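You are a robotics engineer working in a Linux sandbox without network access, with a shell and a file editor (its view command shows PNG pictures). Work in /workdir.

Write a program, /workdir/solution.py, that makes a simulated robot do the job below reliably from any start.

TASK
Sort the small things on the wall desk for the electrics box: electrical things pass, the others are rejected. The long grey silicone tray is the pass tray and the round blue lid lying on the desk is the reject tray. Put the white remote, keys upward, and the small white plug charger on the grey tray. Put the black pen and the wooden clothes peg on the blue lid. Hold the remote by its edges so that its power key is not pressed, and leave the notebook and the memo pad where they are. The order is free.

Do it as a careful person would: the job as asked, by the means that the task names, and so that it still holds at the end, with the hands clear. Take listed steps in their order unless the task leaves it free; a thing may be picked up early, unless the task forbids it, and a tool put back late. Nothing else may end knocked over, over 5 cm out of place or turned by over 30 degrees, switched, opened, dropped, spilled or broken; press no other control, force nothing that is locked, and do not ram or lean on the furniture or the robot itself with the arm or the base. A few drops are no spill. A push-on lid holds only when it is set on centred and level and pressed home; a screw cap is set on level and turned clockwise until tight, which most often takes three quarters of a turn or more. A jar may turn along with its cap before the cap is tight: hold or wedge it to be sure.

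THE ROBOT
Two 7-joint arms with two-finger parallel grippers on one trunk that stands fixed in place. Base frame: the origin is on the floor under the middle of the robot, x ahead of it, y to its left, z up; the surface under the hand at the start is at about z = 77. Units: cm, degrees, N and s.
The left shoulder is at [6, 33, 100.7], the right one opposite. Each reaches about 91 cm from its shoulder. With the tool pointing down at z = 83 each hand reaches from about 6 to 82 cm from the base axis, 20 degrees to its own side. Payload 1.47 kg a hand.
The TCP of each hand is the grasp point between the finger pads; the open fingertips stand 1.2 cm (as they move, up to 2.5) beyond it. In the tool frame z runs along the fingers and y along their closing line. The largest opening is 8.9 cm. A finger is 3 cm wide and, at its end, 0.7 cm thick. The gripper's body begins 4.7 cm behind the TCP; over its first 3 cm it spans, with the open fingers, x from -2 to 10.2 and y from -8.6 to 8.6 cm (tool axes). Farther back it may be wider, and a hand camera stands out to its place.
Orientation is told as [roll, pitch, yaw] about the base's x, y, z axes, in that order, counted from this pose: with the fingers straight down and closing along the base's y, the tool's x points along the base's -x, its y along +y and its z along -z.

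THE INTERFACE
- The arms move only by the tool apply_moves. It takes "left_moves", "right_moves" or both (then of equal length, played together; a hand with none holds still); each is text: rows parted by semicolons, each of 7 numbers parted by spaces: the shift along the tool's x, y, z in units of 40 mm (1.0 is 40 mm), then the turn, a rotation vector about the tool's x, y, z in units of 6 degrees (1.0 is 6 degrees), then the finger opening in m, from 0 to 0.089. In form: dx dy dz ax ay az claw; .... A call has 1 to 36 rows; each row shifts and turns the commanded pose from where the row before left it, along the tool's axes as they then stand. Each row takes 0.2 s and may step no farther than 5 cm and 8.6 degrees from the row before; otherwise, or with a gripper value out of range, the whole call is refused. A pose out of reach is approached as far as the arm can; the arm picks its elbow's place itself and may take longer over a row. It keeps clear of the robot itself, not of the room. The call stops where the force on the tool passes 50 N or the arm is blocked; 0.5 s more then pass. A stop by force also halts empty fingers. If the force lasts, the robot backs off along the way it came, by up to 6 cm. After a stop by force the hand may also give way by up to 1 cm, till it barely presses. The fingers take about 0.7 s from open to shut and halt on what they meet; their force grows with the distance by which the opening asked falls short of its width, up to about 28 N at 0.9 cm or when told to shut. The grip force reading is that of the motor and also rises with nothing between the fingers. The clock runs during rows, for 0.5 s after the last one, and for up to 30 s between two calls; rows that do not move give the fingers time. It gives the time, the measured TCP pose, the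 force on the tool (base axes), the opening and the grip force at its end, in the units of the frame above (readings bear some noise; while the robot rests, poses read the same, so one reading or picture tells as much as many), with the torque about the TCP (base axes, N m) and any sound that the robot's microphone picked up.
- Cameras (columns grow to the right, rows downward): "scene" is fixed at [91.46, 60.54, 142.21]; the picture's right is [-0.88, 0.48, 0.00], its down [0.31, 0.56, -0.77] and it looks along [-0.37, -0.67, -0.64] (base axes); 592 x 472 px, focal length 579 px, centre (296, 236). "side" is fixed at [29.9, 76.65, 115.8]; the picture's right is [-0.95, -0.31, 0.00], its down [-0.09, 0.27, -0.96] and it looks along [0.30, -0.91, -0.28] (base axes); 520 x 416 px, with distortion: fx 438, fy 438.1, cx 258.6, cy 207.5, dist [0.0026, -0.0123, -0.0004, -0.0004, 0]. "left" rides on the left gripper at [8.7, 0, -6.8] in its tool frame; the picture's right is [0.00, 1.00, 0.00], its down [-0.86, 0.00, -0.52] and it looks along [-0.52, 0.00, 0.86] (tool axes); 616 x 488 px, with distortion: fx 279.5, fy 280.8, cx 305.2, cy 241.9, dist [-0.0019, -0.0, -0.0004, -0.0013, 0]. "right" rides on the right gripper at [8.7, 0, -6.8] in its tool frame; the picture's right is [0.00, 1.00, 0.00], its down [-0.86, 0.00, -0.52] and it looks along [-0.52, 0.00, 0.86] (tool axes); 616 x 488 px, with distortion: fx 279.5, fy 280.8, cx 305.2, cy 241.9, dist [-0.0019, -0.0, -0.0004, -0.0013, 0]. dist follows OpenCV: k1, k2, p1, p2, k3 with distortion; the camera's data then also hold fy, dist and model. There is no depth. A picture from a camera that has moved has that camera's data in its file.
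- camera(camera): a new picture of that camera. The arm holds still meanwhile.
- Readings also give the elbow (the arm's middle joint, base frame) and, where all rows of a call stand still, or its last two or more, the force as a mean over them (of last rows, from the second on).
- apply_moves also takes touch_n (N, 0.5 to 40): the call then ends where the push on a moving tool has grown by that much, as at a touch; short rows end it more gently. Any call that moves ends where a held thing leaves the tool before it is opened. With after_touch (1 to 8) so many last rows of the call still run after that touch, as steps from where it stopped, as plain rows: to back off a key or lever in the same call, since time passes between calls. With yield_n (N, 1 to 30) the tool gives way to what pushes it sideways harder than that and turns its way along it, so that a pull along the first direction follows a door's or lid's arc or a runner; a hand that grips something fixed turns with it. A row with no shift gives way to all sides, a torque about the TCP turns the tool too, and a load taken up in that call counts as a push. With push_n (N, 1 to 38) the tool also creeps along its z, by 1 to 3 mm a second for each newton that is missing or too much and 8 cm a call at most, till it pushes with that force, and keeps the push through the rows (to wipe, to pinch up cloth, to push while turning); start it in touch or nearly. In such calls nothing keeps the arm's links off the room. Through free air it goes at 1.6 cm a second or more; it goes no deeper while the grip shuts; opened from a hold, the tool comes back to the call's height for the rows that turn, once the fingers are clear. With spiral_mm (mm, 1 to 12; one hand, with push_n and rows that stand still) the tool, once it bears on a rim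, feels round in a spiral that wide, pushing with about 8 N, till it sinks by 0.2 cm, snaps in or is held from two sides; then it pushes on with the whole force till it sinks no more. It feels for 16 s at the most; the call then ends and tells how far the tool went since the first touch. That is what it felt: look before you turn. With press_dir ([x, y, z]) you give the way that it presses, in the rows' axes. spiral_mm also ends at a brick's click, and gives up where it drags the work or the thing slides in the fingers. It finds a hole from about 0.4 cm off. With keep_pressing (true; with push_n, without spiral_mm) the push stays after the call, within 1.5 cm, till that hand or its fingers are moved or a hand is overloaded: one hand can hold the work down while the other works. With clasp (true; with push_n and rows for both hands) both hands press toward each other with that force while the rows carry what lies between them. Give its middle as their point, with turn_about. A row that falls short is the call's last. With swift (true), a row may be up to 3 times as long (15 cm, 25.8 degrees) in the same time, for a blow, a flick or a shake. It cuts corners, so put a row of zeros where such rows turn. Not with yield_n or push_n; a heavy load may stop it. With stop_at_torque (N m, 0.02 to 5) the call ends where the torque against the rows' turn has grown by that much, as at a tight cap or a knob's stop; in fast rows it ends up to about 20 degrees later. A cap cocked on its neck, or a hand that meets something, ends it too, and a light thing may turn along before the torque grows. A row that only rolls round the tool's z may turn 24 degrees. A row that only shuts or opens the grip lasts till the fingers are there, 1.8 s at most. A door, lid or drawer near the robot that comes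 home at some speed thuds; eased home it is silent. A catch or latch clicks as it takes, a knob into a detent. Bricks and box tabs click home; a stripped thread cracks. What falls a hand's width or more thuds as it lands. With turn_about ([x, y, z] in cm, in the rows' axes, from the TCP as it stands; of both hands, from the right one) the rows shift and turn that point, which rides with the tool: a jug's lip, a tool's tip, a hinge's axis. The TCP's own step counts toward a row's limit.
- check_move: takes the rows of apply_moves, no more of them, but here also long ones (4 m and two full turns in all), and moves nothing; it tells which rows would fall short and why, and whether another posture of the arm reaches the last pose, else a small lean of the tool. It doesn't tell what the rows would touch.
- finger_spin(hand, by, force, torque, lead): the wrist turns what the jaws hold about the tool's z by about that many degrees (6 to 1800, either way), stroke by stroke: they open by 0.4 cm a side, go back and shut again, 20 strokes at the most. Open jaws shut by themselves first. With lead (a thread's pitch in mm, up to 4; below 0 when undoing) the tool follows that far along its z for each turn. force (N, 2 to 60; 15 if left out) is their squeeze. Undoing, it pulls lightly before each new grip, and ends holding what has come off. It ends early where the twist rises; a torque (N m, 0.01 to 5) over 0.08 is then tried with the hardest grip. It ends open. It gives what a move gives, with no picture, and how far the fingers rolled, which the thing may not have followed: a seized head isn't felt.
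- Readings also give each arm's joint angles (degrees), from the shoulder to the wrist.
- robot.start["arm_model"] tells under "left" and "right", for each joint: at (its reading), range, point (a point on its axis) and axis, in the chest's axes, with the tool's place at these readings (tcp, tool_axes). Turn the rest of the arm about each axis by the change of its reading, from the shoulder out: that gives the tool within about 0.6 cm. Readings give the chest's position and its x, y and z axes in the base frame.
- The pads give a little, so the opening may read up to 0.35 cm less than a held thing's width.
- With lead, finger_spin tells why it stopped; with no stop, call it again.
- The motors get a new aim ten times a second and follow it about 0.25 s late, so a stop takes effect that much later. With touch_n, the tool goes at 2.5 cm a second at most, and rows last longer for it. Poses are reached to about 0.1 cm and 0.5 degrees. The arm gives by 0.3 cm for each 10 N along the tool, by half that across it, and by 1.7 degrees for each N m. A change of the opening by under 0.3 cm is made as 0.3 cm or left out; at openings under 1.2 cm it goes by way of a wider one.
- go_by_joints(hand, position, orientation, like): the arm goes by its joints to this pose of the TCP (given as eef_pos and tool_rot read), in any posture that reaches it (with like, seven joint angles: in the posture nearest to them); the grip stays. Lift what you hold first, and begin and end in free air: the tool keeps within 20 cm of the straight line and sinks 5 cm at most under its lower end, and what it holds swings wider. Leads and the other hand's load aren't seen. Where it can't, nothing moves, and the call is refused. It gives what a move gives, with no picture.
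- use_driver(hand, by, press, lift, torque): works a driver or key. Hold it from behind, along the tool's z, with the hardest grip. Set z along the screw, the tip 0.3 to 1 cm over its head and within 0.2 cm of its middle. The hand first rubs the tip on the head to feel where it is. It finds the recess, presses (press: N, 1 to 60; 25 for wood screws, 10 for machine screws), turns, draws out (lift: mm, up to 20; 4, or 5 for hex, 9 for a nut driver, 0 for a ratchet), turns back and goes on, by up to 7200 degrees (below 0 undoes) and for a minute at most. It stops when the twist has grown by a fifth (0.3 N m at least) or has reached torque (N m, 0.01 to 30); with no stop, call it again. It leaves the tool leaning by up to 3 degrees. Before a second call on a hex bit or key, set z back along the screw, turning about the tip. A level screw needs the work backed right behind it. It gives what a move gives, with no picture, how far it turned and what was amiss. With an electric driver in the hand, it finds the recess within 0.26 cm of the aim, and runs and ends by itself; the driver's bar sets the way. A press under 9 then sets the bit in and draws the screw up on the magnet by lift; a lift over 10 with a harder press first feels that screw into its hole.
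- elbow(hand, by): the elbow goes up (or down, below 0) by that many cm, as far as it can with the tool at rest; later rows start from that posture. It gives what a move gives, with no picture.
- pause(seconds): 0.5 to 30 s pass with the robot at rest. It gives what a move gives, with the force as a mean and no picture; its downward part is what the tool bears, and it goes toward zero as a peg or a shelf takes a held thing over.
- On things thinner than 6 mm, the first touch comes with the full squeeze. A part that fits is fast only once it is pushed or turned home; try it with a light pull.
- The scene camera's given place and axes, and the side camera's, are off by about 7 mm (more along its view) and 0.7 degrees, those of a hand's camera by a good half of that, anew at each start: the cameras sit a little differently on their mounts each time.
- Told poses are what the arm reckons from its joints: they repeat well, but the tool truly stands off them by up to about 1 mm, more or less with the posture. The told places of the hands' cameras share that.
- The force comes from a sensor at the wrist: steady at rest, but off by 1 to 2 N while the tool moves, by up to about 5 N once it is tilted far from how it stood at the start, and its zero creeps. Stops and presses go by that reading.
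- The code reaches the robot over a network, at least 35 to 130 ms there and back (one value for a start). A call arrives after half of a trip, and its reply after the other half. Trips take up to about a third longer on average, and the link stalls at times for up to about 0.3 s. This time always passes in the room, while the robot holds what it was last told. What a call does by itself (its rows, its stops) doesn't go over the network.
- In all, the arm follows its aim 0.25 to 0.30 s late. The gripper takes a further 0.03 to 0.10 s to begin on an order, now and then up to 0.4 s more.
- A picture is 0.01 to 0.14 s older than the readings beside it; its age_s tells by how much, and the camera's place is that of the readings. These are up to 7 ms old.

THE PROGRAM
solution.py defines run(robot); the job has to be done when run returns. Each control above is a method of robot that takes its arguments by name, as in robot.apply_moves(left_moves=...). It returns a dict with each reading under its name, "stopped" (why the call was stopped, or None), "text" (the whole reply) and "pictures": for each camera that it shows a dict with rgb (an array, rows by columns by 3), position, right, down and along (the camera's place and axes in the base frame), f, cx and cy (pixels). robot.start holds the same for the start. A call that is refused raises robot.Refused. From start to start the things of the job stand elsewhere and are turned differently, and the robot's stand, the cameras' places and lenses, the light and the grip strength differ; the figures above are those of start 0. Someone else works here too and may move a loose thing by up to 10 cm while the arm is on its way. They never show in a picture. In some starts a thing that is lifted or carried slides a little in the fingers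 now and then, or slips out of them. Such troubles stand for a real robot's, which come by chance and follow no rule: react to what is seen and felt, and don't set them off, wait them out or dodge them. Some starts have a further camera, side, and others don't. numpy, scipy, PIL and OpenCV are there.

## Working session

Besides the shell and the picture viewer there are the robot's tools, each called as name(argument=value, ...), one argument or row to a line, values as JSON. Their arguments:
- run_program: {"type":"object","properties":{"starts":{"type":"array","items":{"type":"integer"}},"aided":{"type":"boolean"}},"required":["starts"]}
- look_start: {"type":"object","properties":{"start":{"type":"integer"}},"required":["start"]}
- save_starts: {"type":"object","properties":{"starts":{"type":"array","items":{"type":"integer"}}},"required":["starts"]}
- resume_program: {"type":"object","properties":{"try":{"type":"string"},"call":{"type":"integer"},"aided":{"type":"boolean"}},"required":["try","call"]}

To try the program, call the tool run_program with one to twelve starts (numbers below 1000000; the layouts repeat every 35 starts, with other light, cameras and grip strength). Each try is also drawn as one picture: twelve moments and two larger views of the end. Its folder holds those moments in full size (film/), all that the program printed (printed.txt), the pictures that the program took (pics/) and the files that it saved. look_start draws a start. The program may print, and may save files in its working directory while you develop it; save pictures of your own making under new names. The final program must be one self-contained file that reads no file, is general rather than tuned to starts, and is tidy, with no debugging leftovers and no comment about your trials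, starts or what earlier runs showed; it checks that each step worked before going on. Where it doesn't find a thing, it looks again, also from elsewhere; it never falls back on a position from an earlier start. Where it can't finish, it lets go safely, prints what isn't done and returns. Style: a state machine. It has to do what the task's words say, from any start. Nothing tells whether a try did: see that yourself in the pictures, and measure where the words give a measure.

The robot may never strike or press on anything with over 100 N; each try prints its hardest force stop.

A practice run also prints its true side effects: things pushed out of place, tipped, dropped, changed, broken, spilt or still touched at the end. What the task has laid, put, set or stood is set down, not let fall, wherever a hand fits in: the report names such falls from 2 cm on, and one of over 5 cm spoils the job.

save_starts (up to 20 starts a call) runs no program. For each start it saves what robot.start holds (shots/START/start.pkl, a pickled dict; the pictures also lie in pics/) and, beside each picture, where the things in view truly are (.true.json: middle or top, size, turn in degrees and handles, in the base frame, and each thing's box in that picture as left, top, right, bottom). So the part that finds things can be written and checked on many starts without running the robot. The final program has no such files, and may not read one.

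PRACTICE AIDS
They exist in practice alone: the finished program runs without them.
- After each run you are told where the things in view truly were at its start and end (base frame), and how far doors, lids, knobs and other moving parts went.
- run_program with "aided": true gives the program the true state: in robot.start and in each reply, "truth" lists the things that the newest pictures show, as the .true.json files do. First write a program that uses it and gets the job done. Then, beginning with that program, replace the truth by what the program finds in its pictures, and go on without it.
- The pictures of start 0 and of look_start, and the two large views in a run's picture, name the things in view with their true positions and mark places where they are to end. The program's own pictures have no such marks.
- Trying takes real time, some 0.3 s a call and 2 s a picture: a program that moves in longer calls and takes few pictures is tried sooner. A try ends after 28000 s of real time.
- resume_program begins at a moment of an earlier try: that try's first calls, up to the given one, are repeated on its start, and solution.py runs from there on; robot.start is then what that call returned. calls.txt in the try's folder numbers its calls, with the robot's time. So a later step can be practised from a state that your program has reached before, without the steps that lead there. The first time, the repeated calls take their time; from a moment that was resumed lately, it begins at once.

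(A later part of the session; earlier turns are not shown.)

View /workdir/dev/m1.png

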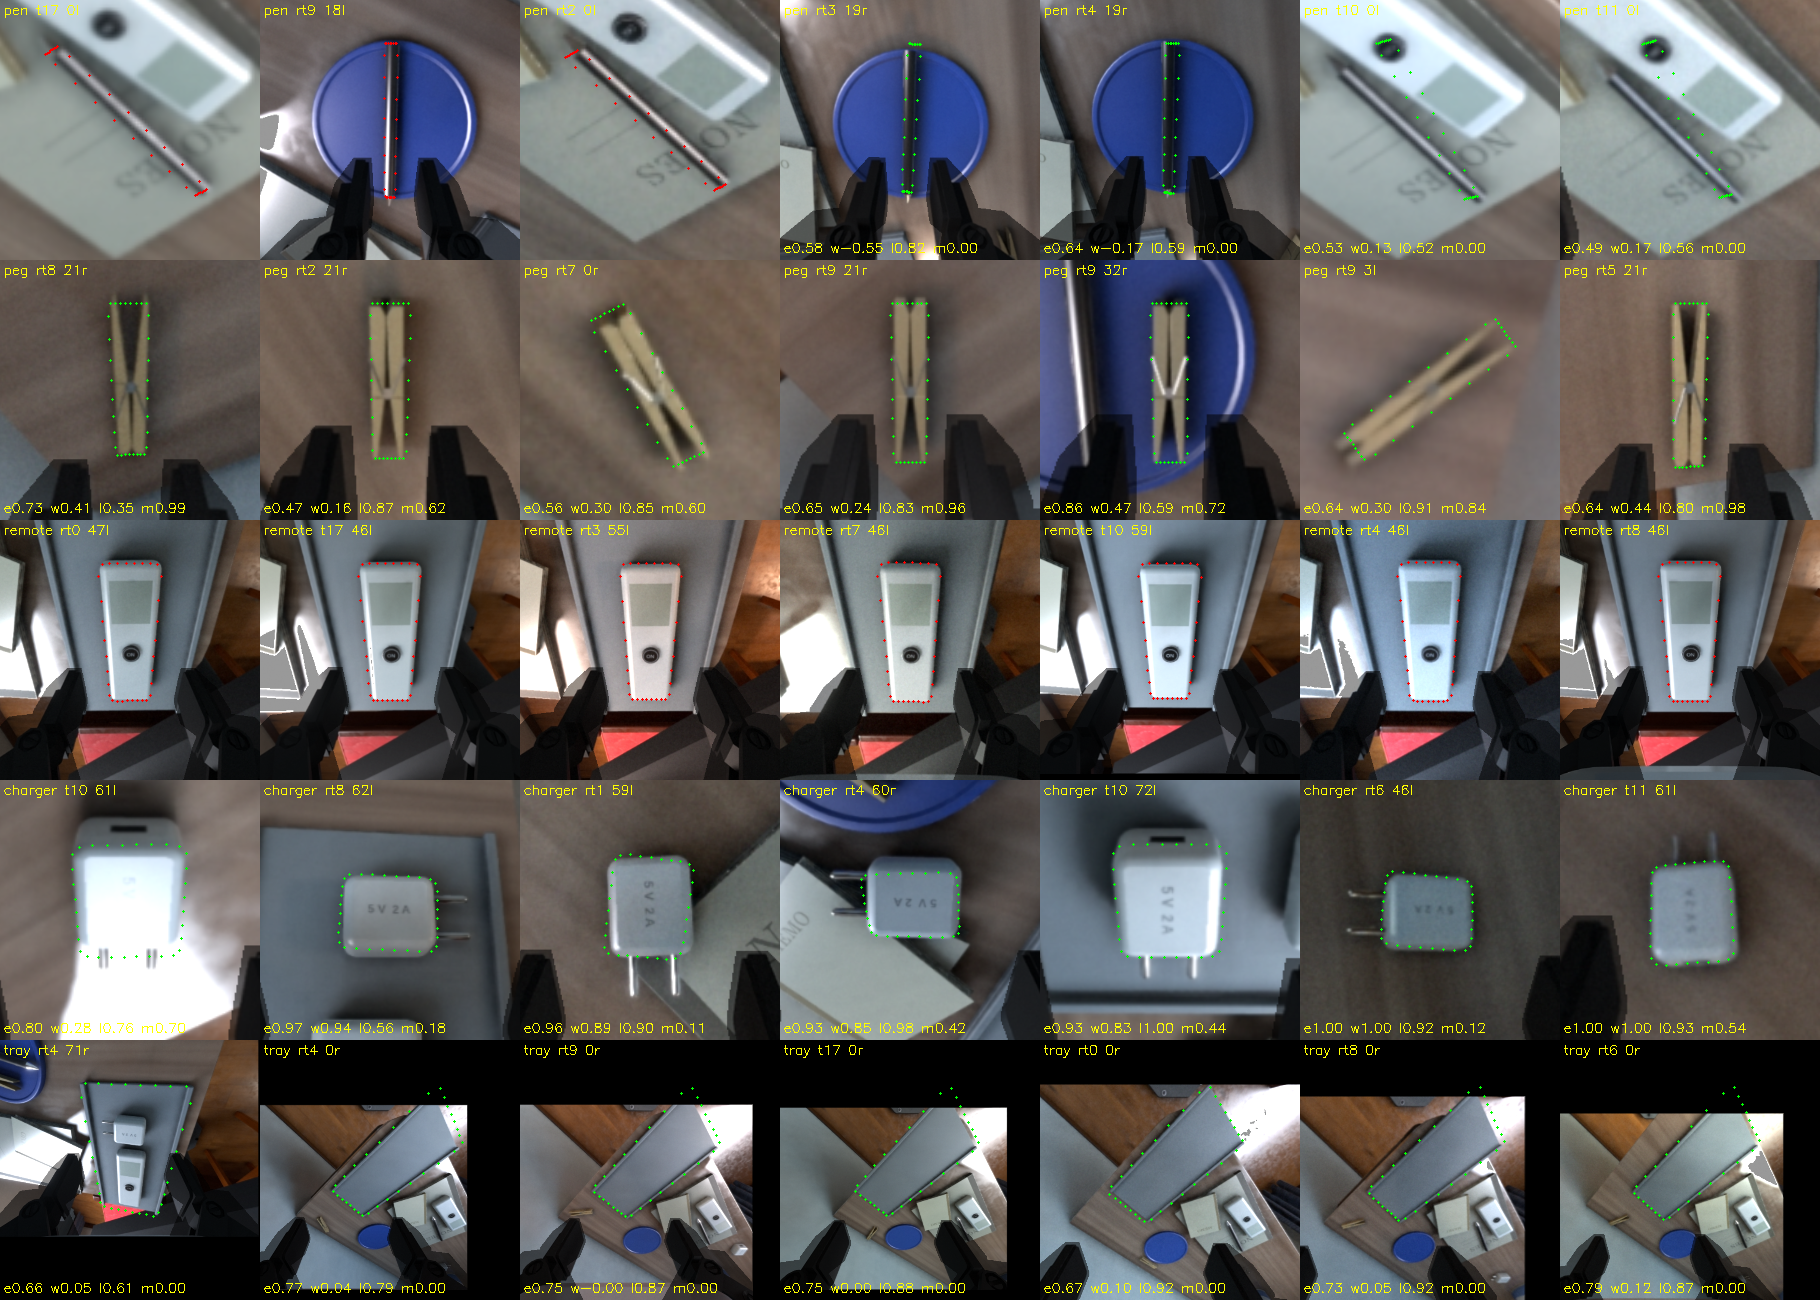

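View /workdir/dev/m.png

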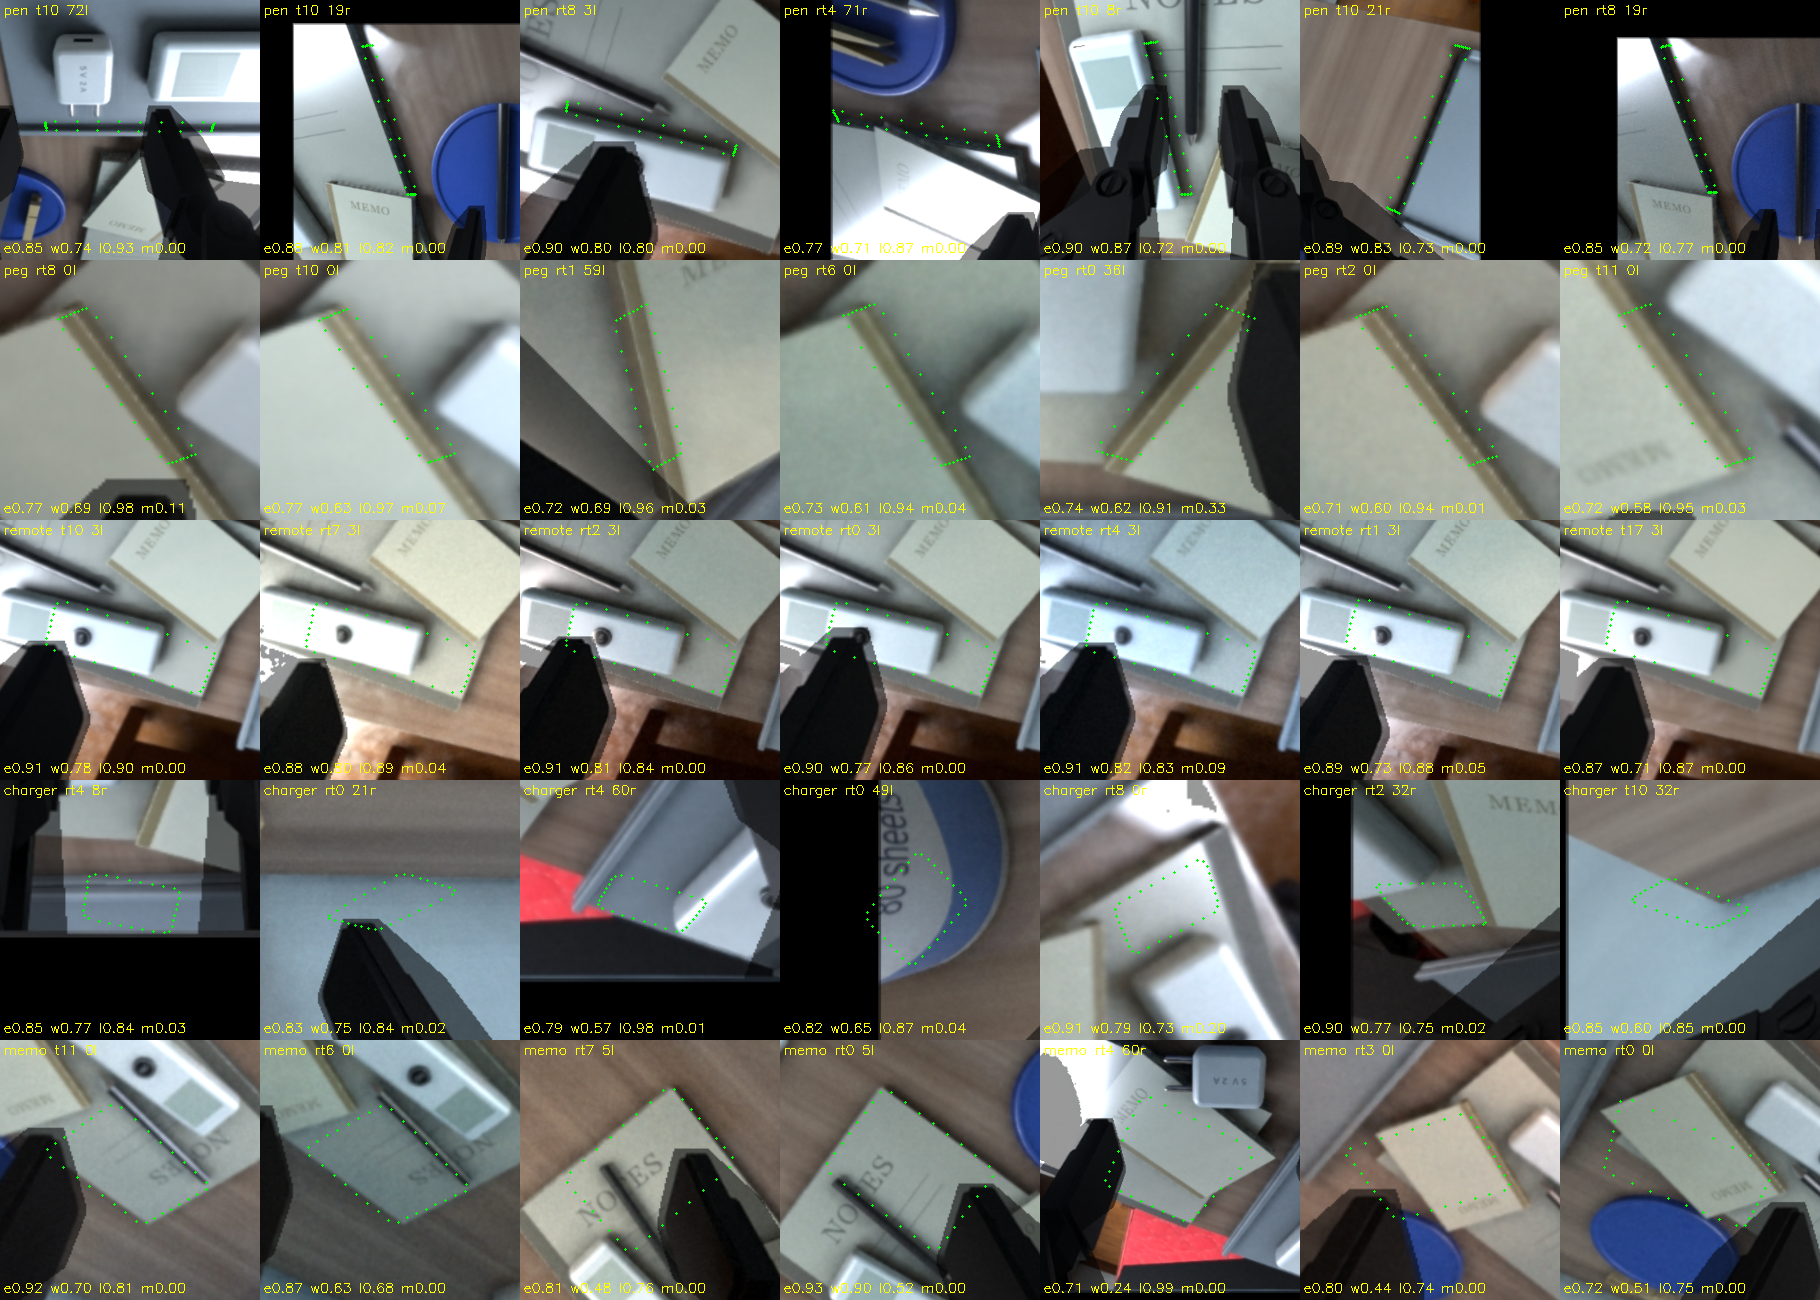

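```bash
cd /workdir; ls -la . src dev runs | head -120; cat src/a_model.py
```

```text
.:
total 64
drwxr-xr-x  8 agent agent  4096 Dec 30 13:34 .
drwxr-xr-x 22 root  root   4096 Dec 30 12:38 ..
drwxr-xr-x  2 agent agent  4096 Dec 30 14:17 dev
drwxr-xr-x  2 agent agent  4096 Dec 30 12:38 pics
drwxr-xr-x 18 agent agent  4096 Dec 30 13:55 runs
drwxr-xr-x 22 agent agent  4096 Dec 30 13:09 shots
-rw-r--r--  1 agent agent 30074 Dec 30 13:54 solution.py
drwxr-xr-x  2 agent agent  4096 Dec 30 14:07 src
drwxr-xr-x  3 agent agent  4096 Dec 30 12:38 start0

dev:
total 13912
drwxr-xr-x 2 agent agent    4096 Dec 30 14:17 .
drwxr-xr-x 8 agent agent    4096 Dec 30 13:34 ..
-rw-r--r-- 1 agent agent   97404 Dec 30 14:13 C.pkl
-rw-r--r-- 1 agent agent 2220689 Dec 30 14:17 G0.pkl
-rw-r--r-- 1 agent agent 1981853 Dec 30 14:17 G1.pkl
-rw-r--r-- 1 agent agent  298712 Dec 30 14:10 R.pkl
-rw-r--r-- 1 agent agent    1979 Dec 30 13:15 base.py
-rw-r--r-- 1 agent agent    1810 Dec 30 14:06 c1.py
-rw-r--r-- 1 agent agent     487 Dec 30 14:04 data.py
-rw-r--r-- 1 agent agent    4998 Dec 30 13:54 exp1.py
-rw-r--r-- 1 agent agent    1187 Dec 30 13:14 geo.py
-rw-r--r-- 1 agent agent 2792229 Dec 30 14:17 m.png
-rw-r--r-- 1 agent agent 2963058 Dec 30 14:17 m1.png
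-rw-r--r-- 1 agent agent    1773 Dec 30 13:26 m1.py
-rw-r--r-- 1 agent agent 3760606 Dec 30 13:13 m2.png
-rw-r--r-- 1 agent agent     279 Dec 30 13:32 m2.py
-rw-r--r-- 1 agent agent     705 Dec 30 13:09 mont.py
-rw-r--r-- 1 agent agent   29989 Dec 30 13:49 sol_exp1.py
-rw-r--r-- 1 agent agent     857 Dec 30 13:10 tab.py
-rw-r--r-- 1 agent agent    1649 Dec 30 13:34 tp.py
-rw-r--r-- 1 agent agent    1478 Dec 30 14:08 v2.py
-rw-r--r-- 1 agent agent    1006 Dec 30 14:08 v3.py
-rw-r--r-- 1 agent agent    1218 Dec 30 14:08 v4.py
-rw-r--r-- 1 agent agent    1077 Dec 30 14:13 v5.py
-rw-r--r-- 1 agent agent    1457 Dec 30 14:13 v6.py
-rw-r--r-- 1 agent agent    1860 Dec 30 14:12 v7.py
-rw-r--r-- 1 agent agent    1958 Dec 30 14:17 v8.py
-rw-r--r-- 1 agent agent    2775 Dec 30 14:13 vt.py

runs:
total 72
drwxr-xr-x 18 agent agent 4096 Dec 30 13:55 .
drwxr-xr-x  8 agent agent 4096 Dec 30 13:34 ..
drwxr-xr-x  4 agent agent 4096 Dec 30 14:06 002_start0
drwxr-xr-x  4 agent agent 4096 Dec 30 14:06 003_start0
drwxr-xr-x  4 agent agent 4096 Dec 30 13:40 004_start0
drwxr-xr-x  4 agent agent 4096 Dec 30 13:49 005_start10
drwxr-xr-x  4 agent agent 4096 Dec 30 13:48 005_start17
drwxr-xr-x  4 agent agent 4096 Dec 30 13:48 005_start4
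drwxr-xr-x  4 agent agent 4096 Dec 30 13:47 005_start6
drwxr-xr-x  4 agent agent 4096 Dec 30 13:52 006_start6
drwxr-xr-x  4 agent agent 4096 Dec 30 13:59 007_start1
drwxr-xr-x  4 agent agent 4096 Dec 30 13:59 007_start11
drwxr-xr-x  4 agent agent 4096 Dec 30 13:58 007_start2
drwxr-xr-x  4 agent agent 4096 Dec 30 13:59 007_start3
drwxr-xr-x  4 agent agent 4096 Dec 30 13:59 007_start5
drwxr-xr-x  4 agent agent 4096 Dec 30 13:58 007_start7
drwxr-xr-x  4 agent agent 4096 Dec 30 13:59 007_start8
drwxr-xr-x  4 agent agent 4096 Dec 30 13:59 007_start9

src:
total 48
drwxr-xr-x 2 agent agent  4096 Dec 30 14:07 .
drwxr-xr-x 8 agent agent  4096 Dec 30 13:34 ..
-rw-r--r-- 1 agent agent 12054 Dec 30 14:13 a_model.py
-rw-r--r-- 1 agent agent 10209 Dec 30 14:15 b_vision.py
-rw-r--r-- 1 agent agent 11278 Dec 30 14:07 c_plan.py
-rw-r--r-- 1 agent agent  2897 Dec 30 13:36 d_hand.py
"""Sort the small things on the wall desk onto the pass tray and the reject lid.

Things are found by fitting their outlines to camera pictures, grasps are chosen
by a search over hand tilts against a model of the room, and a state machine
checks each step.  Lengths are in cm, angles in degrees, all in the base frame.
"""
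import itertools
from dataclasses import dataclass, replace
from enum import Enum, auto

import cv2
import numpy as np
from scipy.spatial.transform import Rotation

# ---------------------------------------------------------------- the job

GOALS = {"pen": "lid", "peg": "lid", "remote": "tray", "charger": "tray"}
HANDS = ("left", "right")

DESK_Z = 77.0
DESK_DEPTH = 45.0
SHELF_Z = 131.0
SHELF_DEPTH = 24.0


@dataclass(frozen=True)
class Shape:
    """A flat-lying thing: a rounded block and its looks.

    Colours are logarithmic, as (brightness, blue less red, green less both).
    """
    length: float
    width: float
    height: float
    corner: float
    tint: tuple               # its colour less that of the desk
    leeway: tuple             # how far that may be off
    edge: tuple               # weights by which it stands out from its ground by 1 or more
    bevel: float = 0.0        # how far its rounded edges lie below its top
    floor: float = 0.0        # height of the inner floor, if it has a rim
    rim: float = 0.0          # width of that rim
    prongs: float = 0.0       # length of what stands out ahead of the block
    marks: tuple = ()         # x, z and y of a spot, and the y on each side where it is not


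KEY = tuple((x, 2.1, y, -1.6, 1.6) for x in (-0.9, -0.1) for y in (-0.4, 0.4))
NOTCH = tuple((x, 0.9, y, -0.58, 0.58) for x in (-3.0, -2.5, -2.0) for y in (-0.17, 0.17))
PRONGS = tuple((x, 1.2, side * y, side * 0.3, side * 1.5)
               for x in (2.8, 3.2, 3.6) for y in (0.78, 0.9, 1.02) for side in (-1, 1))

SHAPES = {
    "lid": Shape(14.5, 14.5, 0.9, 7.25, (-0.2, 1.25, -0.12), (0.5, 0.4, 0.1), (0, 2, 0), 0.1),
    "tray": Shape(29.6, 14.0, 1.2, 0.1, (0.2, 0.33, 0.02), (0.4, 0.15, 0.05), (0, 5.5, 0),
                  floor=0.6, rim=0.9),
    "notebook": Shape(27.0, 19.0, 1.2, 0.1, (0.4, 0.2, 0.05), (0.4, 0.12, 0.05), (1.7, 4, 9)),
    "memo": Shape(12.5, 9.0, 0.8, 0.1, (0.62, 0.13, 0.06), (0.35, 0.09, 0.04), (8, 0, 5)),
    "remote": Shape(15.0, 4.8, 1.9, 0.7, (0.72, 0.29, 0.02), (0.45, 0.13, 0.04), (5, 2.5, -1.7),
                    0.25, marks=KEY),
    "charger": Shape(4.5, 3.6, 2.4, 0.5, (0.65, 0.31, 0.02), (0.4, 0.12, 0.04), (4, 2, -1.3),
                     0.25, prongs=1.7, marks=PRONGS),
    "pen": Shape(13.2, 1.0, 1.0, 0.1, (-0.9, 0.28, 0.0), (0.7, 0.25, 0.08), (-2.2, -1.8, 0), 0.35),
    "peg": Shape(7.2, 1.45, 1.0, 0.1, (0.17, -0.12, 0.07), (0.5, 0.17, 0.05), (0, -4, 8),
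                 marks=NOTCH),
    "tub": Shape(13.8, 13.8, 13.5, 6.9, (0, 0, 0), (1, 1, 1), (0, 5, 0)),
}
SUPPORTS = ("lid", "tray", "notebook", "memo")

# ---------------------------------------------------------------- geometry

FINGERS_DOWN = np.diag([1.0, -1.0, -1.0])
READING_ZERO = np.diag([-1.0, 1.0, -1.0])
UP = np.array([0.0, 0.0, 1.0])


def heading(yaw):
    """The level unit vector (x, y) for a yaw."""
    yaw = np.radians(yaw)
    return np.stack([np.cos(yaw), np.sin(yaw)], -1)


def bearing(vector):
    return np.degrees(np.arctan2(vector[..., 1], vector[..., 0]))


def wrap(angle, period=360.0):
    return (angle + period / 2) % period - period / 2


def turned(points, yaw):
    """Points (x, y) turned about the vertical."""
    return points[..., :1] * heading(yaw) + points[..., 1:2] * heading(yaw + 90)


def with_z(points, z):
    z = np.broadcast_to(z, points.shape[:-1])
    return np.concatenate([points, z[..., None]], -1)


def grid(*values):
    """All combinations of the given values, one a row."""
    return np.stack(np.meshgrid(*values, indexing="ij"), -1).reshape(-1, len(values)).astype(float)


def span(limit, step):
    """Values from -limit to limit."""
    count = int(round(limit / step))
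    return np.arange(-count, count + 1) * step


def tool_axes(poses):
    """The tool's axes as columns.  A pose is x, y, z, yaw, pitch, roll: the yaw
    points to the hand's camera, and a pitch swings the fingers that way."""
    poses = np.asarray(poses, float)
    angles = (poses[..., [3, 5, 4]] * [1, 1, -1]).reshape(-1, 3)
    axes = Rotation.from_euler("ZXY", angles, degrees=True).as_matrix() @ FINGERS_DOWN
    return axes.reshape(poses.shape[:-1] + (3, 3))


def carried(points, poses):
    """Tool-frame points in the base frame, for one pose or many."""
    return points @ np.swapaxes(tool_axes(poses), -1, -2) + poses[..., None, :3]


def shifted(poses, shift):
    poses = np.array(poses, float)
    poses[..., :3] += shift
    return poses


def backed(poses, distance):
    """The pose drawn back along the fingers."""
    return shifted(poses, -distance * tool_axes(poses)[..., 2])


@dataclass(frozen=True)
class Thing:
    """Where a thing lies: its middle, its underside and the way its head points."""
    name: str
    xy: np.ndarray
    z: float
    yaw: float
    error: float = 0.0

    @property
    def shape(self):
        return SHAPES[self.name]

    @property
    def top(self):
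        return self.z + self.shape.height

    @property
    def seat(self):
        """The height at which other things rest on it."""
        return self.z + (self.shape.floor or self.shape.height)

    def local(self, points):
        return turned(points[..., :2] - self.xy, -self.yaw)

    def distance(self, points):
        """Level distance of points from the outline, negative inside."""
        shape = self.shape
        half = np.array([shape.length + shape.prongs, shape.width]) / 2 - shape.corner
        beyond = np.abs(self.local(points) - [shape.prongs / 2, 0]) - half
        return (np.linalg.norm(np.maximum(beyond, 0), axis=-1)
                + np.minimum(beyond.max(-1), 0) - shape.corner)

    def footprint(self):
        return self.xy + turned(footprint(self.shape), self.yaw)


def footprint(shape):
    """Points over a thing's underside, in its own frame."""
    ends = -shape.length / 2, shape.length / 2 + shape.prongs
    return grid(np.linspace(*ends, 2 + int(shape.length)), np.linspace(-0.5, 0.5, 3) * shape.width)


@dataclass(frozen=True)
class Wall:
    """The line where the desk meets the wall; the yaw points into the wall."""
    yaw: float
    offset: float
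    error: float = 0.0

    def distance(self, points):
        return self.offset - points[..., :2] @ heading(self.yaw)


class Room:
    """What is known of the desk and the things on it."""

    def __init__(self):
        self.wall = None
        self.things = {}

    def others(self, name):
        return [thing for thing in self.things.values() if thing.name != name]

    def support(self, name, xy):
        """The height on which the named thing rests at that place."""
        below = SUPPORTS[:SUPPORTS.index(name)] if name in SUPPORTS else SUPPORTS
        height = np.full(xy.shape[:-1], DESK_Z)
        if name == "memo" or name in GOALS:
            for thing in self.others(name):
                if thing.name in below:
                    height = np.where(thing.distance(xy) < 0, np.maximum(height, thing.seat), height)
        return height

    def clearance(self, points, radii=0.0, ignore=None):
        """For each set of balls, the least level distance to anything as high as they."""
        radii = np.broadcast_to(radii, points.shape[:-1])
        low = points[..., 2] - radii
        to_wall = self.wall.distance(points)
        room = to_wall - np.where(points[..., 2] + radii > SHELF_Z, SHELF_DEPTH, 0)
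        room[low < DESK_Z] = -1.0
        for thing in self.others(ignore):
            near = low < thing.top
            gap = thing.distance(points[near])
            if thing.shape.rim:
                over_floor = low[near] > thing.z + thing.shape.floor
                gap = np.where(over_floor, np.maximum(gap, -gap - thing.shape.rim), gap)
            room[near] = np.minimum(room[near], gap)
        return (room - radii).min(-1)


# ---------------------------------------------------------------- the hand

WIDE_OPEN = 8.9
FINGER_HALF = 1.5
LINK = 5.5                    # the links on which the fingers swing
WRIST_BACK, WRIST_ASIDE, WRIST_RADIUS = 24.7, 7.6, 8.0
ARM_LENGTH = 64.85            # from the shoulder to the wrist, stretched
WRIST_LIMIT = 160.0
CAMERA_PLACE = np.array([8.7, 0.0, -6.8])
CAMERA_AIM = np.array([-0.52, 0.0, 0.854])


def link_angle(gap):
    return np.arcsin((gap / 2 - 0.9) / LINK)


def finger_reach(gap):
    """How far the fingertips stand beyond the tool's point at an opening."""
    return 1.2 + LINK * (np.cos(link_angle(gap)) - np.cos(link_angle(WIDE_OPEN)))


def finger_points(gap):
    """Points on both fingers, in the tool frame."""
    across = np.linspace(-FINGER_HALF, FINGER_HALF, 5)
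    profile = [(0, 0), (0.7, 0), (0, -0.8), (0.75, -0.8), (0, -1.7), (1.35, -1.7), (1.4, -3.2)]
    return np.array([(x, side * (gap / 2 + y), finger_reach(gap) + z)
                     for x in across for side in (-1, 1) for y, z in profile])


def body_points(gap):
    """The corners of the knuckles, the housing, the camera and the flange."""
    swing = link_angle(gap) + np.radians(23)
    knuckle = 4.07 + 5.2 * np.sin(swing), -9.9 + 5.2 * np.cos(swing)
    quarter = [(0.8, *knuckle), (1.5, gap / 2 + 2.0, finger_reach(gap) - 5.0), (2.0, 0, -4.7),
               (2.0, 4.6, -4.7), (1.8, 5.3, -6.0), (2.4, 5.2, -10.0), (3.0, 4.6, -15.0),
               (1.2, 5.5, -17.5), (2.7, 2.7, -22.0), (2.7, 2.7, -29.0), (3.8, 0, -29.0)]
    half = [(-5.6, 1.8, -8.2), (-5.6, 1.8, -13.0), (10.3, 1.6, -6.3), (11.0, 1.6, -9.5),
            (7.2, 1.6, -7.0)]
    half += [(side * x, y, z) for x, y, z in quarter for side in (-1, 1)]
    return np.array([(x, side * y, z) for x, y, z in half for side in (-1, 1)])


class Arm:
    """What one arm can reach, and the room that its hand takes up."""

    def __init__(self, name, start):
        model = start["arm_model"][name]
        self.name = name
        self.shoulder = (np.array(start["chest position"])
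                         + np.array(model["point"][0]) @ np.array(start["chest axes"]))
        self.wrist_sign = -np.sign(np.dot(model["axis"][6], model["tool_axes"][2]))

    def wrist(self, poses):
        """Where the wrist stands when it is as near to the shoulder as it can be."""
        along = tool_axes(poses)[..., 2]
        hub = poses[..., :3] - WRIST_BACK * along
        aside = self.shoulder - hub
        aside -= along * np.sum(aside * along, -1, keepdims=True)
        return hub + WRIST_ASIDE * aside / np.linalg.norm(aside, axis=-1, keepdims=True)

    def slack(self, poses):
        """How much farther the arm could stretch at these poses."""
        return ARM_LENGTH - np.linalg.norm(self.wrist(poses) - self.shoulder, axis=-1)

    def twist(self, poses):
        """How far the hand is turned from the middle of its wrist's range."""
        return poses[..., 3] - bearing(poses[..., :3] - self.shoulder)

    def unwound(self, poses, near=0.0):
        """The same poses, with the yaw counted so that the twist is nearest to `near`."""
        poses = np.array(poses, float)
        poses[..., 3] -= 360 * np.round((self.twist(poses) - near) / 360)
        return poses

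    def clearance(self, room, poses, gap, ignore=None):
        fingers = room.clearance(carried(finger_points(gap), poses), 0.0, ignore)
        body = room.clearance(carried(body_points(gap), poses), 0.3)
        wrist = room.clearance(self.wrist(poses)[..., None, :], WRIST_RADIUS)
        return np.minimum(fingers, np.minimum(body, wrist))

    def strain(self, poses):
        """A cost for poses near the arm's limits; infinite beyond them."""
        slack, twist = self.slack(poses), np.abs(self.twist(poses))
        cost = 0.5 * np.maximum(3.0 - slack, 0) ** 2 + 0.02 * np.maximum(twist - 90, 0)
        return np.where((slack > 0.3) & (twist < WRIST_LIMIT), cost, np.inf)
```

```bash
cd /workdir; cat src/b_vision.py
```

```text
# ---------------------------------------------------------------- seeing

SIDE_PROBES = 8
MOUNT_SHIFTS = grid(span(1.2, 0.1), span(1.2, 0.1), span(2.2, 0.2))
CHUNK = 4000
COLOUR_AXES = np.float32([[1 / 3, 1 / 3, 1 / 3], [-1, 0, 1], [-0.5, 1, -0.5]])


class View:
    """A picture in log colours; what can't be seen in it is not a number."""

    def __init__(self, picture):
        self.lens = np.array([[picture["f"], 0, picture["cx"]],
                              [0, picture.get("fy", picture["f"]), picture["cy"]], [0, 0, 1]])
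        self.axes = np.array([picture["right"], picture["down"], picture["along"]])
        self.position = np.array(picture["position"], float)
        rgb = cv2.undistort(picture["rgb"], self.lens, np.array(picture.get("dist", [0.0] * 5)))
        rgb = cv2.GaussianBlur(rgb.astype(np.float32), (0, 0), 1.0)
        self.logs = np.log(rgb + 8) @ COLOUR_AXES.T
        self.desk_colour = None
        self.logs[rgb.min(-1) > 250] = np.nan
        self.logs[:2] = self.logs[-2:] = self.logs[:, :2] = self.logs[:, -2:] = np.nan

    def pixels(self, points):
        image = (points - self.position) @ (self.lens @ self.axes).T
        return (image[..., :2] / np.maximum(image[..., 2:], 0.5)).astype(np.float32)

    def hide(self, points):
        mask = np.zeros(self.logs.shape[:2], np.uint8)
        cv2.fillConvexPoly(mask, cv2.convexHull(self.pixels(points).astype(np.int32)), 1)
        self.logs[cv2.dilate(mask, np.ones((7, 7))) > 0] = np.nan

    def shows(self, points):
        columns, rows = np.moveaxis(self.pixels(points), -1, 0)
        rows = np.clip(rows, 0, self.logs.shape[0] - 1).astype(int)
        columns = np.clip(columns, 0, self.logs.shape[1] - 1).astype(int)
        return np.isfinite(self.logs[rows, columns, 0])

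    def grain(self, point):
        """The size of a pixel on the desk at that point."""
        way = point - self.position
        return way @ way / abs(way[2]) / self.lens[0, 0]

    def colours(self, points):
        pixels = self.pixels(points).reshape(-1, points.shape[-2], 2)
        return pick(self.logs, pixels[..., 0].copy(), pixels[..., 1].copy()).reshape(points.shape)

    def channel(self, shape):
        """For each pixel, the colour by which a thing stands out, and how like the thing it is."""
        likeness = np.ones(self.logs.shape[:2], np.float32)
        if self.desk_colour is not None:
            off = (self.logs - np.float32(self.desk_colour + shape.tint)) / np.float32(shape.leeway)
            likeness = 1 / (1 + (0.5 * np.sum(off ** 2, -1)) ** 2)
        return np.dstack([self.logs @ np.float32(shape.edge), likeness])

    def sample(self, channel, places, points):
        """A channel's values at points of a thing, for each of its places (x, y, z, yaw)."""
        lens = self.lens @ self.axes
        along = heading(places[:, 3])
        columns = [along @ lens[:, :2].T, along @ [lens[:, 1], -lens[:, 0]],
                   np.broadcast_to(lens[:, 2], (len(places), 3)),
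                   (places[:, :3] - self.position) @ lens.T]
        matrices = np.stack(columns, -1).swapaxes(0, 1).astype(np.float32)
        u, v, w = matrices @ np.vstack([points.T, np.ones(len(points))]).astype(np.float32)
        w = np.maximum(w, 0.5)
        return pick(channel, u / w, v / w)


def pick(image, columns, rows):
    return cv2.remap(image, columns, rows, cv2.INTER_LINEAR, borderValue=(np.nan,) * 3)


class Mount:
    """Learns from the outlines of its own fingers how a hand's camera truly sits."""

    def __init__(self):
        self.evidence = -0.01 * np.sum((MOUNT_SHIFTS * [1, 1, 0.5]) ** 2, 1)

    def view(self, picture, pose, gap):
        view = View(picture)
        corners = np.array([(1.5, 0.8, -1.5), (1.5, 0.7, 0), (1.5, 0, 0), (-1.5, 0, 0), (-1.5, 0, -3)])
        corners = corners + [0, gap / 2, finger_reach(gap)]
        if gap > 5.5:
            for side in (-1, 1):
                self.weigh(view, carried(corners * [1, side, 1], pose))
        view.position += MOUNT_SHIFTS[self.evidence.argmax()] @ view.axes
        links = np.array([(x, y, z) for x in (-1.6, 1.6) for y, z in ((0.3, -3.3), (2.3, -3.6))])
        links = np.vstack([links + [0, gap / 2, finger_reach(gap)],
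                           grid((-1.6, 1.6), (0.5, 7.0), (-6.5,))])
        for side in (-1, 1):
            finger = finger_points(gap)
            view.hide(carried(finger[side * finger[:, 1] > 0], pose))
            view.hide(carried(links * [1, side, 1], pose))
        return view

    def weigh(self, view, corners):
        for start, end in zip(corners, corners[1:]):
            along = view.pixels(end) - view.pixels(start)
            across = 2.0 * along[::-1] * np.float32([1, -1]) / np.linalg.norm(along)
            edge = np.linspace(start, end, 7)[1:-1] - (MOUNT_SHIFTS @ view.axes)[:, None]
            one, other = (pick(view.logs, *np.moveaxis(view.pixels(edge) + step, -1, 0).copy())
                          for step in (across, -across))
            self.evidence += np.nan_to_num(np.tanh(np.linalg.norm((one - other) * [3, 1.2, 1.4], axis=-1))).mean(1)


def probes(shape, reach):
    """Points just inside a thing's top edge, and just outside it at its top and its foot."""
    half = np.array([shape.length, shape.width]) / 2
    along = np.linspace(-1, 1, 2 * SIDE_PROBES + 1)[1::2]
    box = half * np.vstack([turned(grid([1], along), yaw) for yaw in (0, 90, 180, 270)])
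    core = np.clip(box, shape.corner - half, half - shape.corner)
    outward = (box - core) / np.linalg.norm(box - core, axis=1, keepdims=True)
    edge = core + shape.corner * outward
    inset = min(reach, 0.35 * shape.width)
    inside = np.clip(edge - inset * outward, inset - half, half - inset)
    outside = edge + reach * outward
    top = shape.height - shape.bevel
    return np.vstack([with_z(inside, top), with_z(outside, top), with_z(outside, shape.bevel)])


def steps(view, channel, shape, places, reach, strict):
    """How clearly each probe shows the thing's edge, from -1 to 1, at each place."""
    inside, high, low = np.split(view.sample(channel, places, probes(shape, reach)), 3, axis=1)
    return np.tanh(inside - np.minimum(high, low))[..., 0] * (1 - strict + strict * inside[..., 1])


def marks(view, shape, places):
    """How clearly the thing's marks show, from 0 to 1, at each place."""
    if not shape.marks:
        return np.zeros(len(places))
    points = np.array([(x, y, z) for x, z, *across in shape.marks for y in across])
    values = view.sample(view.logs, places, points)[..., 0].reshape(len(places), -1, 3)
    ridges = np.abs(values[..., 0] - np.median(values, -1))
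    return np.nan_to_num(np.tanh(ridges / 0.3), nan=0.05).mean(1)


def match(view, channel, shape, places, reach, strict):
    return np.concatenate([np.nan_to_num(steps(view, channel, shape, part, reach, strict), nan=0.3).mean(1)
                           for part in np.array_split(places, len(places) // CHUNK + 1)])


@dataclass(frozen=True)
class Sighting:
    thing: Thing
    edges: float              # how clear the part of its outline is that shows
    worst: float              # the same for its least clear side
    shown: float              # the share of its outline that shows
    marks: float
    like: float


def sightings(view, room, name, shape, xy, yaws=None, z=None):
    """The best fits of a shape that begin from the points xy, the best first."""
    channel = view.channel(shape)
    reach = coarse_reach(shape)
    lever = np.hypot(shape.length, shape.width) / 2 if 2 * shape.corner < shape.width else np.inf
    if yaws is None:
        yaws = np.linspace(0, 180, int(np.pi * lever / (1.3 * reach)) if lever < np.inf else 1, endpoint=False)
    points = with_z(xy, room.support(name, xy) if z is None else z)
    places = np.column_stack([np.repeat(points, len(yaws), 0), np.tile(yaws, len(points))])
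    scores = match(view, channel, shape, places, reach, 1.0)
    seeds = []
    for place in places[np.argsort(-scores)[:600]]:
        if len(seeds) < 10 and all(np.linalg.norm(place[:2] - seed[:2]) > 2.5 * reach
                                   or abs(wrap(place[3] - seed[3], 180)) > 40 for seed in seeds):
            seeds.append(place)
    found = []
    moves = grid(span(1, 0.5), span(1, 0.5), [0], np.degrees(span(1, 0.5) / lever) if lever < np.inf else [0])
    for place in seeds:
        grain = view.grain(place[:3])
        for step in reach * 0.6 ** np.arange(7):
            tries = place + step * moves
            place = tries[match(view, channel, shape, tries, max(step, 2 * grain, 0.2), 0.3).argmax()]
            place[2] = room.support(name, place[:2]) if z is None else z
        both = place + [[0, 0, 0, 0], [0, 0, 0, 180]]
        clear = marks(view, shape, both)
        place = both[clear.argmax()]
        sides = steps(view, channel, shape, place[None], max(2.5 * grain, 0.35), 0.0).reshape(4, -1)
        like = view.sample(channel, place[None], probes(shape, min(1.2, 0.25 * shape.width))[:4 * SIDE_PROBES])[0, :, 1]
        shown = np.isfinite(sides)
        if shown.any():
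            worst = min((np.nanmean(side) for side in sides if np.isfinite(side).sum() > 2), default=0.0)
            thing = Thing(name, place[:2], place[2], place[3], 3 * grain / shown.mean())
            found.append(Sighting(thing, np.nanmean(sides), worst, shown.mean(), clear.max(), np.nanmean(like) if np.isfinite(like).any() else 0))
    return found


def coarse_reach(shape):
    return float(np.clip(0.25 * shape.width, 0.55, 1.4))


def desk_points(view, room, step):
    """Points on the desk that a view shows."""
    xy = view.position[:2] + grid(span(80, step), span(80, step))
    xy = xy[view.shows(with_z(xy, DESK_Z + 1))]
    if room.wall:
        xy = xy[np.abs(room.wall.distance(xy) - DESK_DEPTH / 2) < DESK_DEPTH / 2]
    return xy


def take_desk_colour(view, room):
    xy = desk_points(view, room, 2.0)
    for thing in room.things.values():
        xy = xy[thing.distance(xy) > 1.5]
    xy = xy[np.argsort(np.linalg.norm(xy - room.things["lid"].xy - 20 * heading(room.wall.yaw + 90), axis=1))[:400]]
    if len(xy) > 10:
        view.desk_colour = np.nanmedian(view.colours(with_z(xy, DESK_Z)), 0)
```

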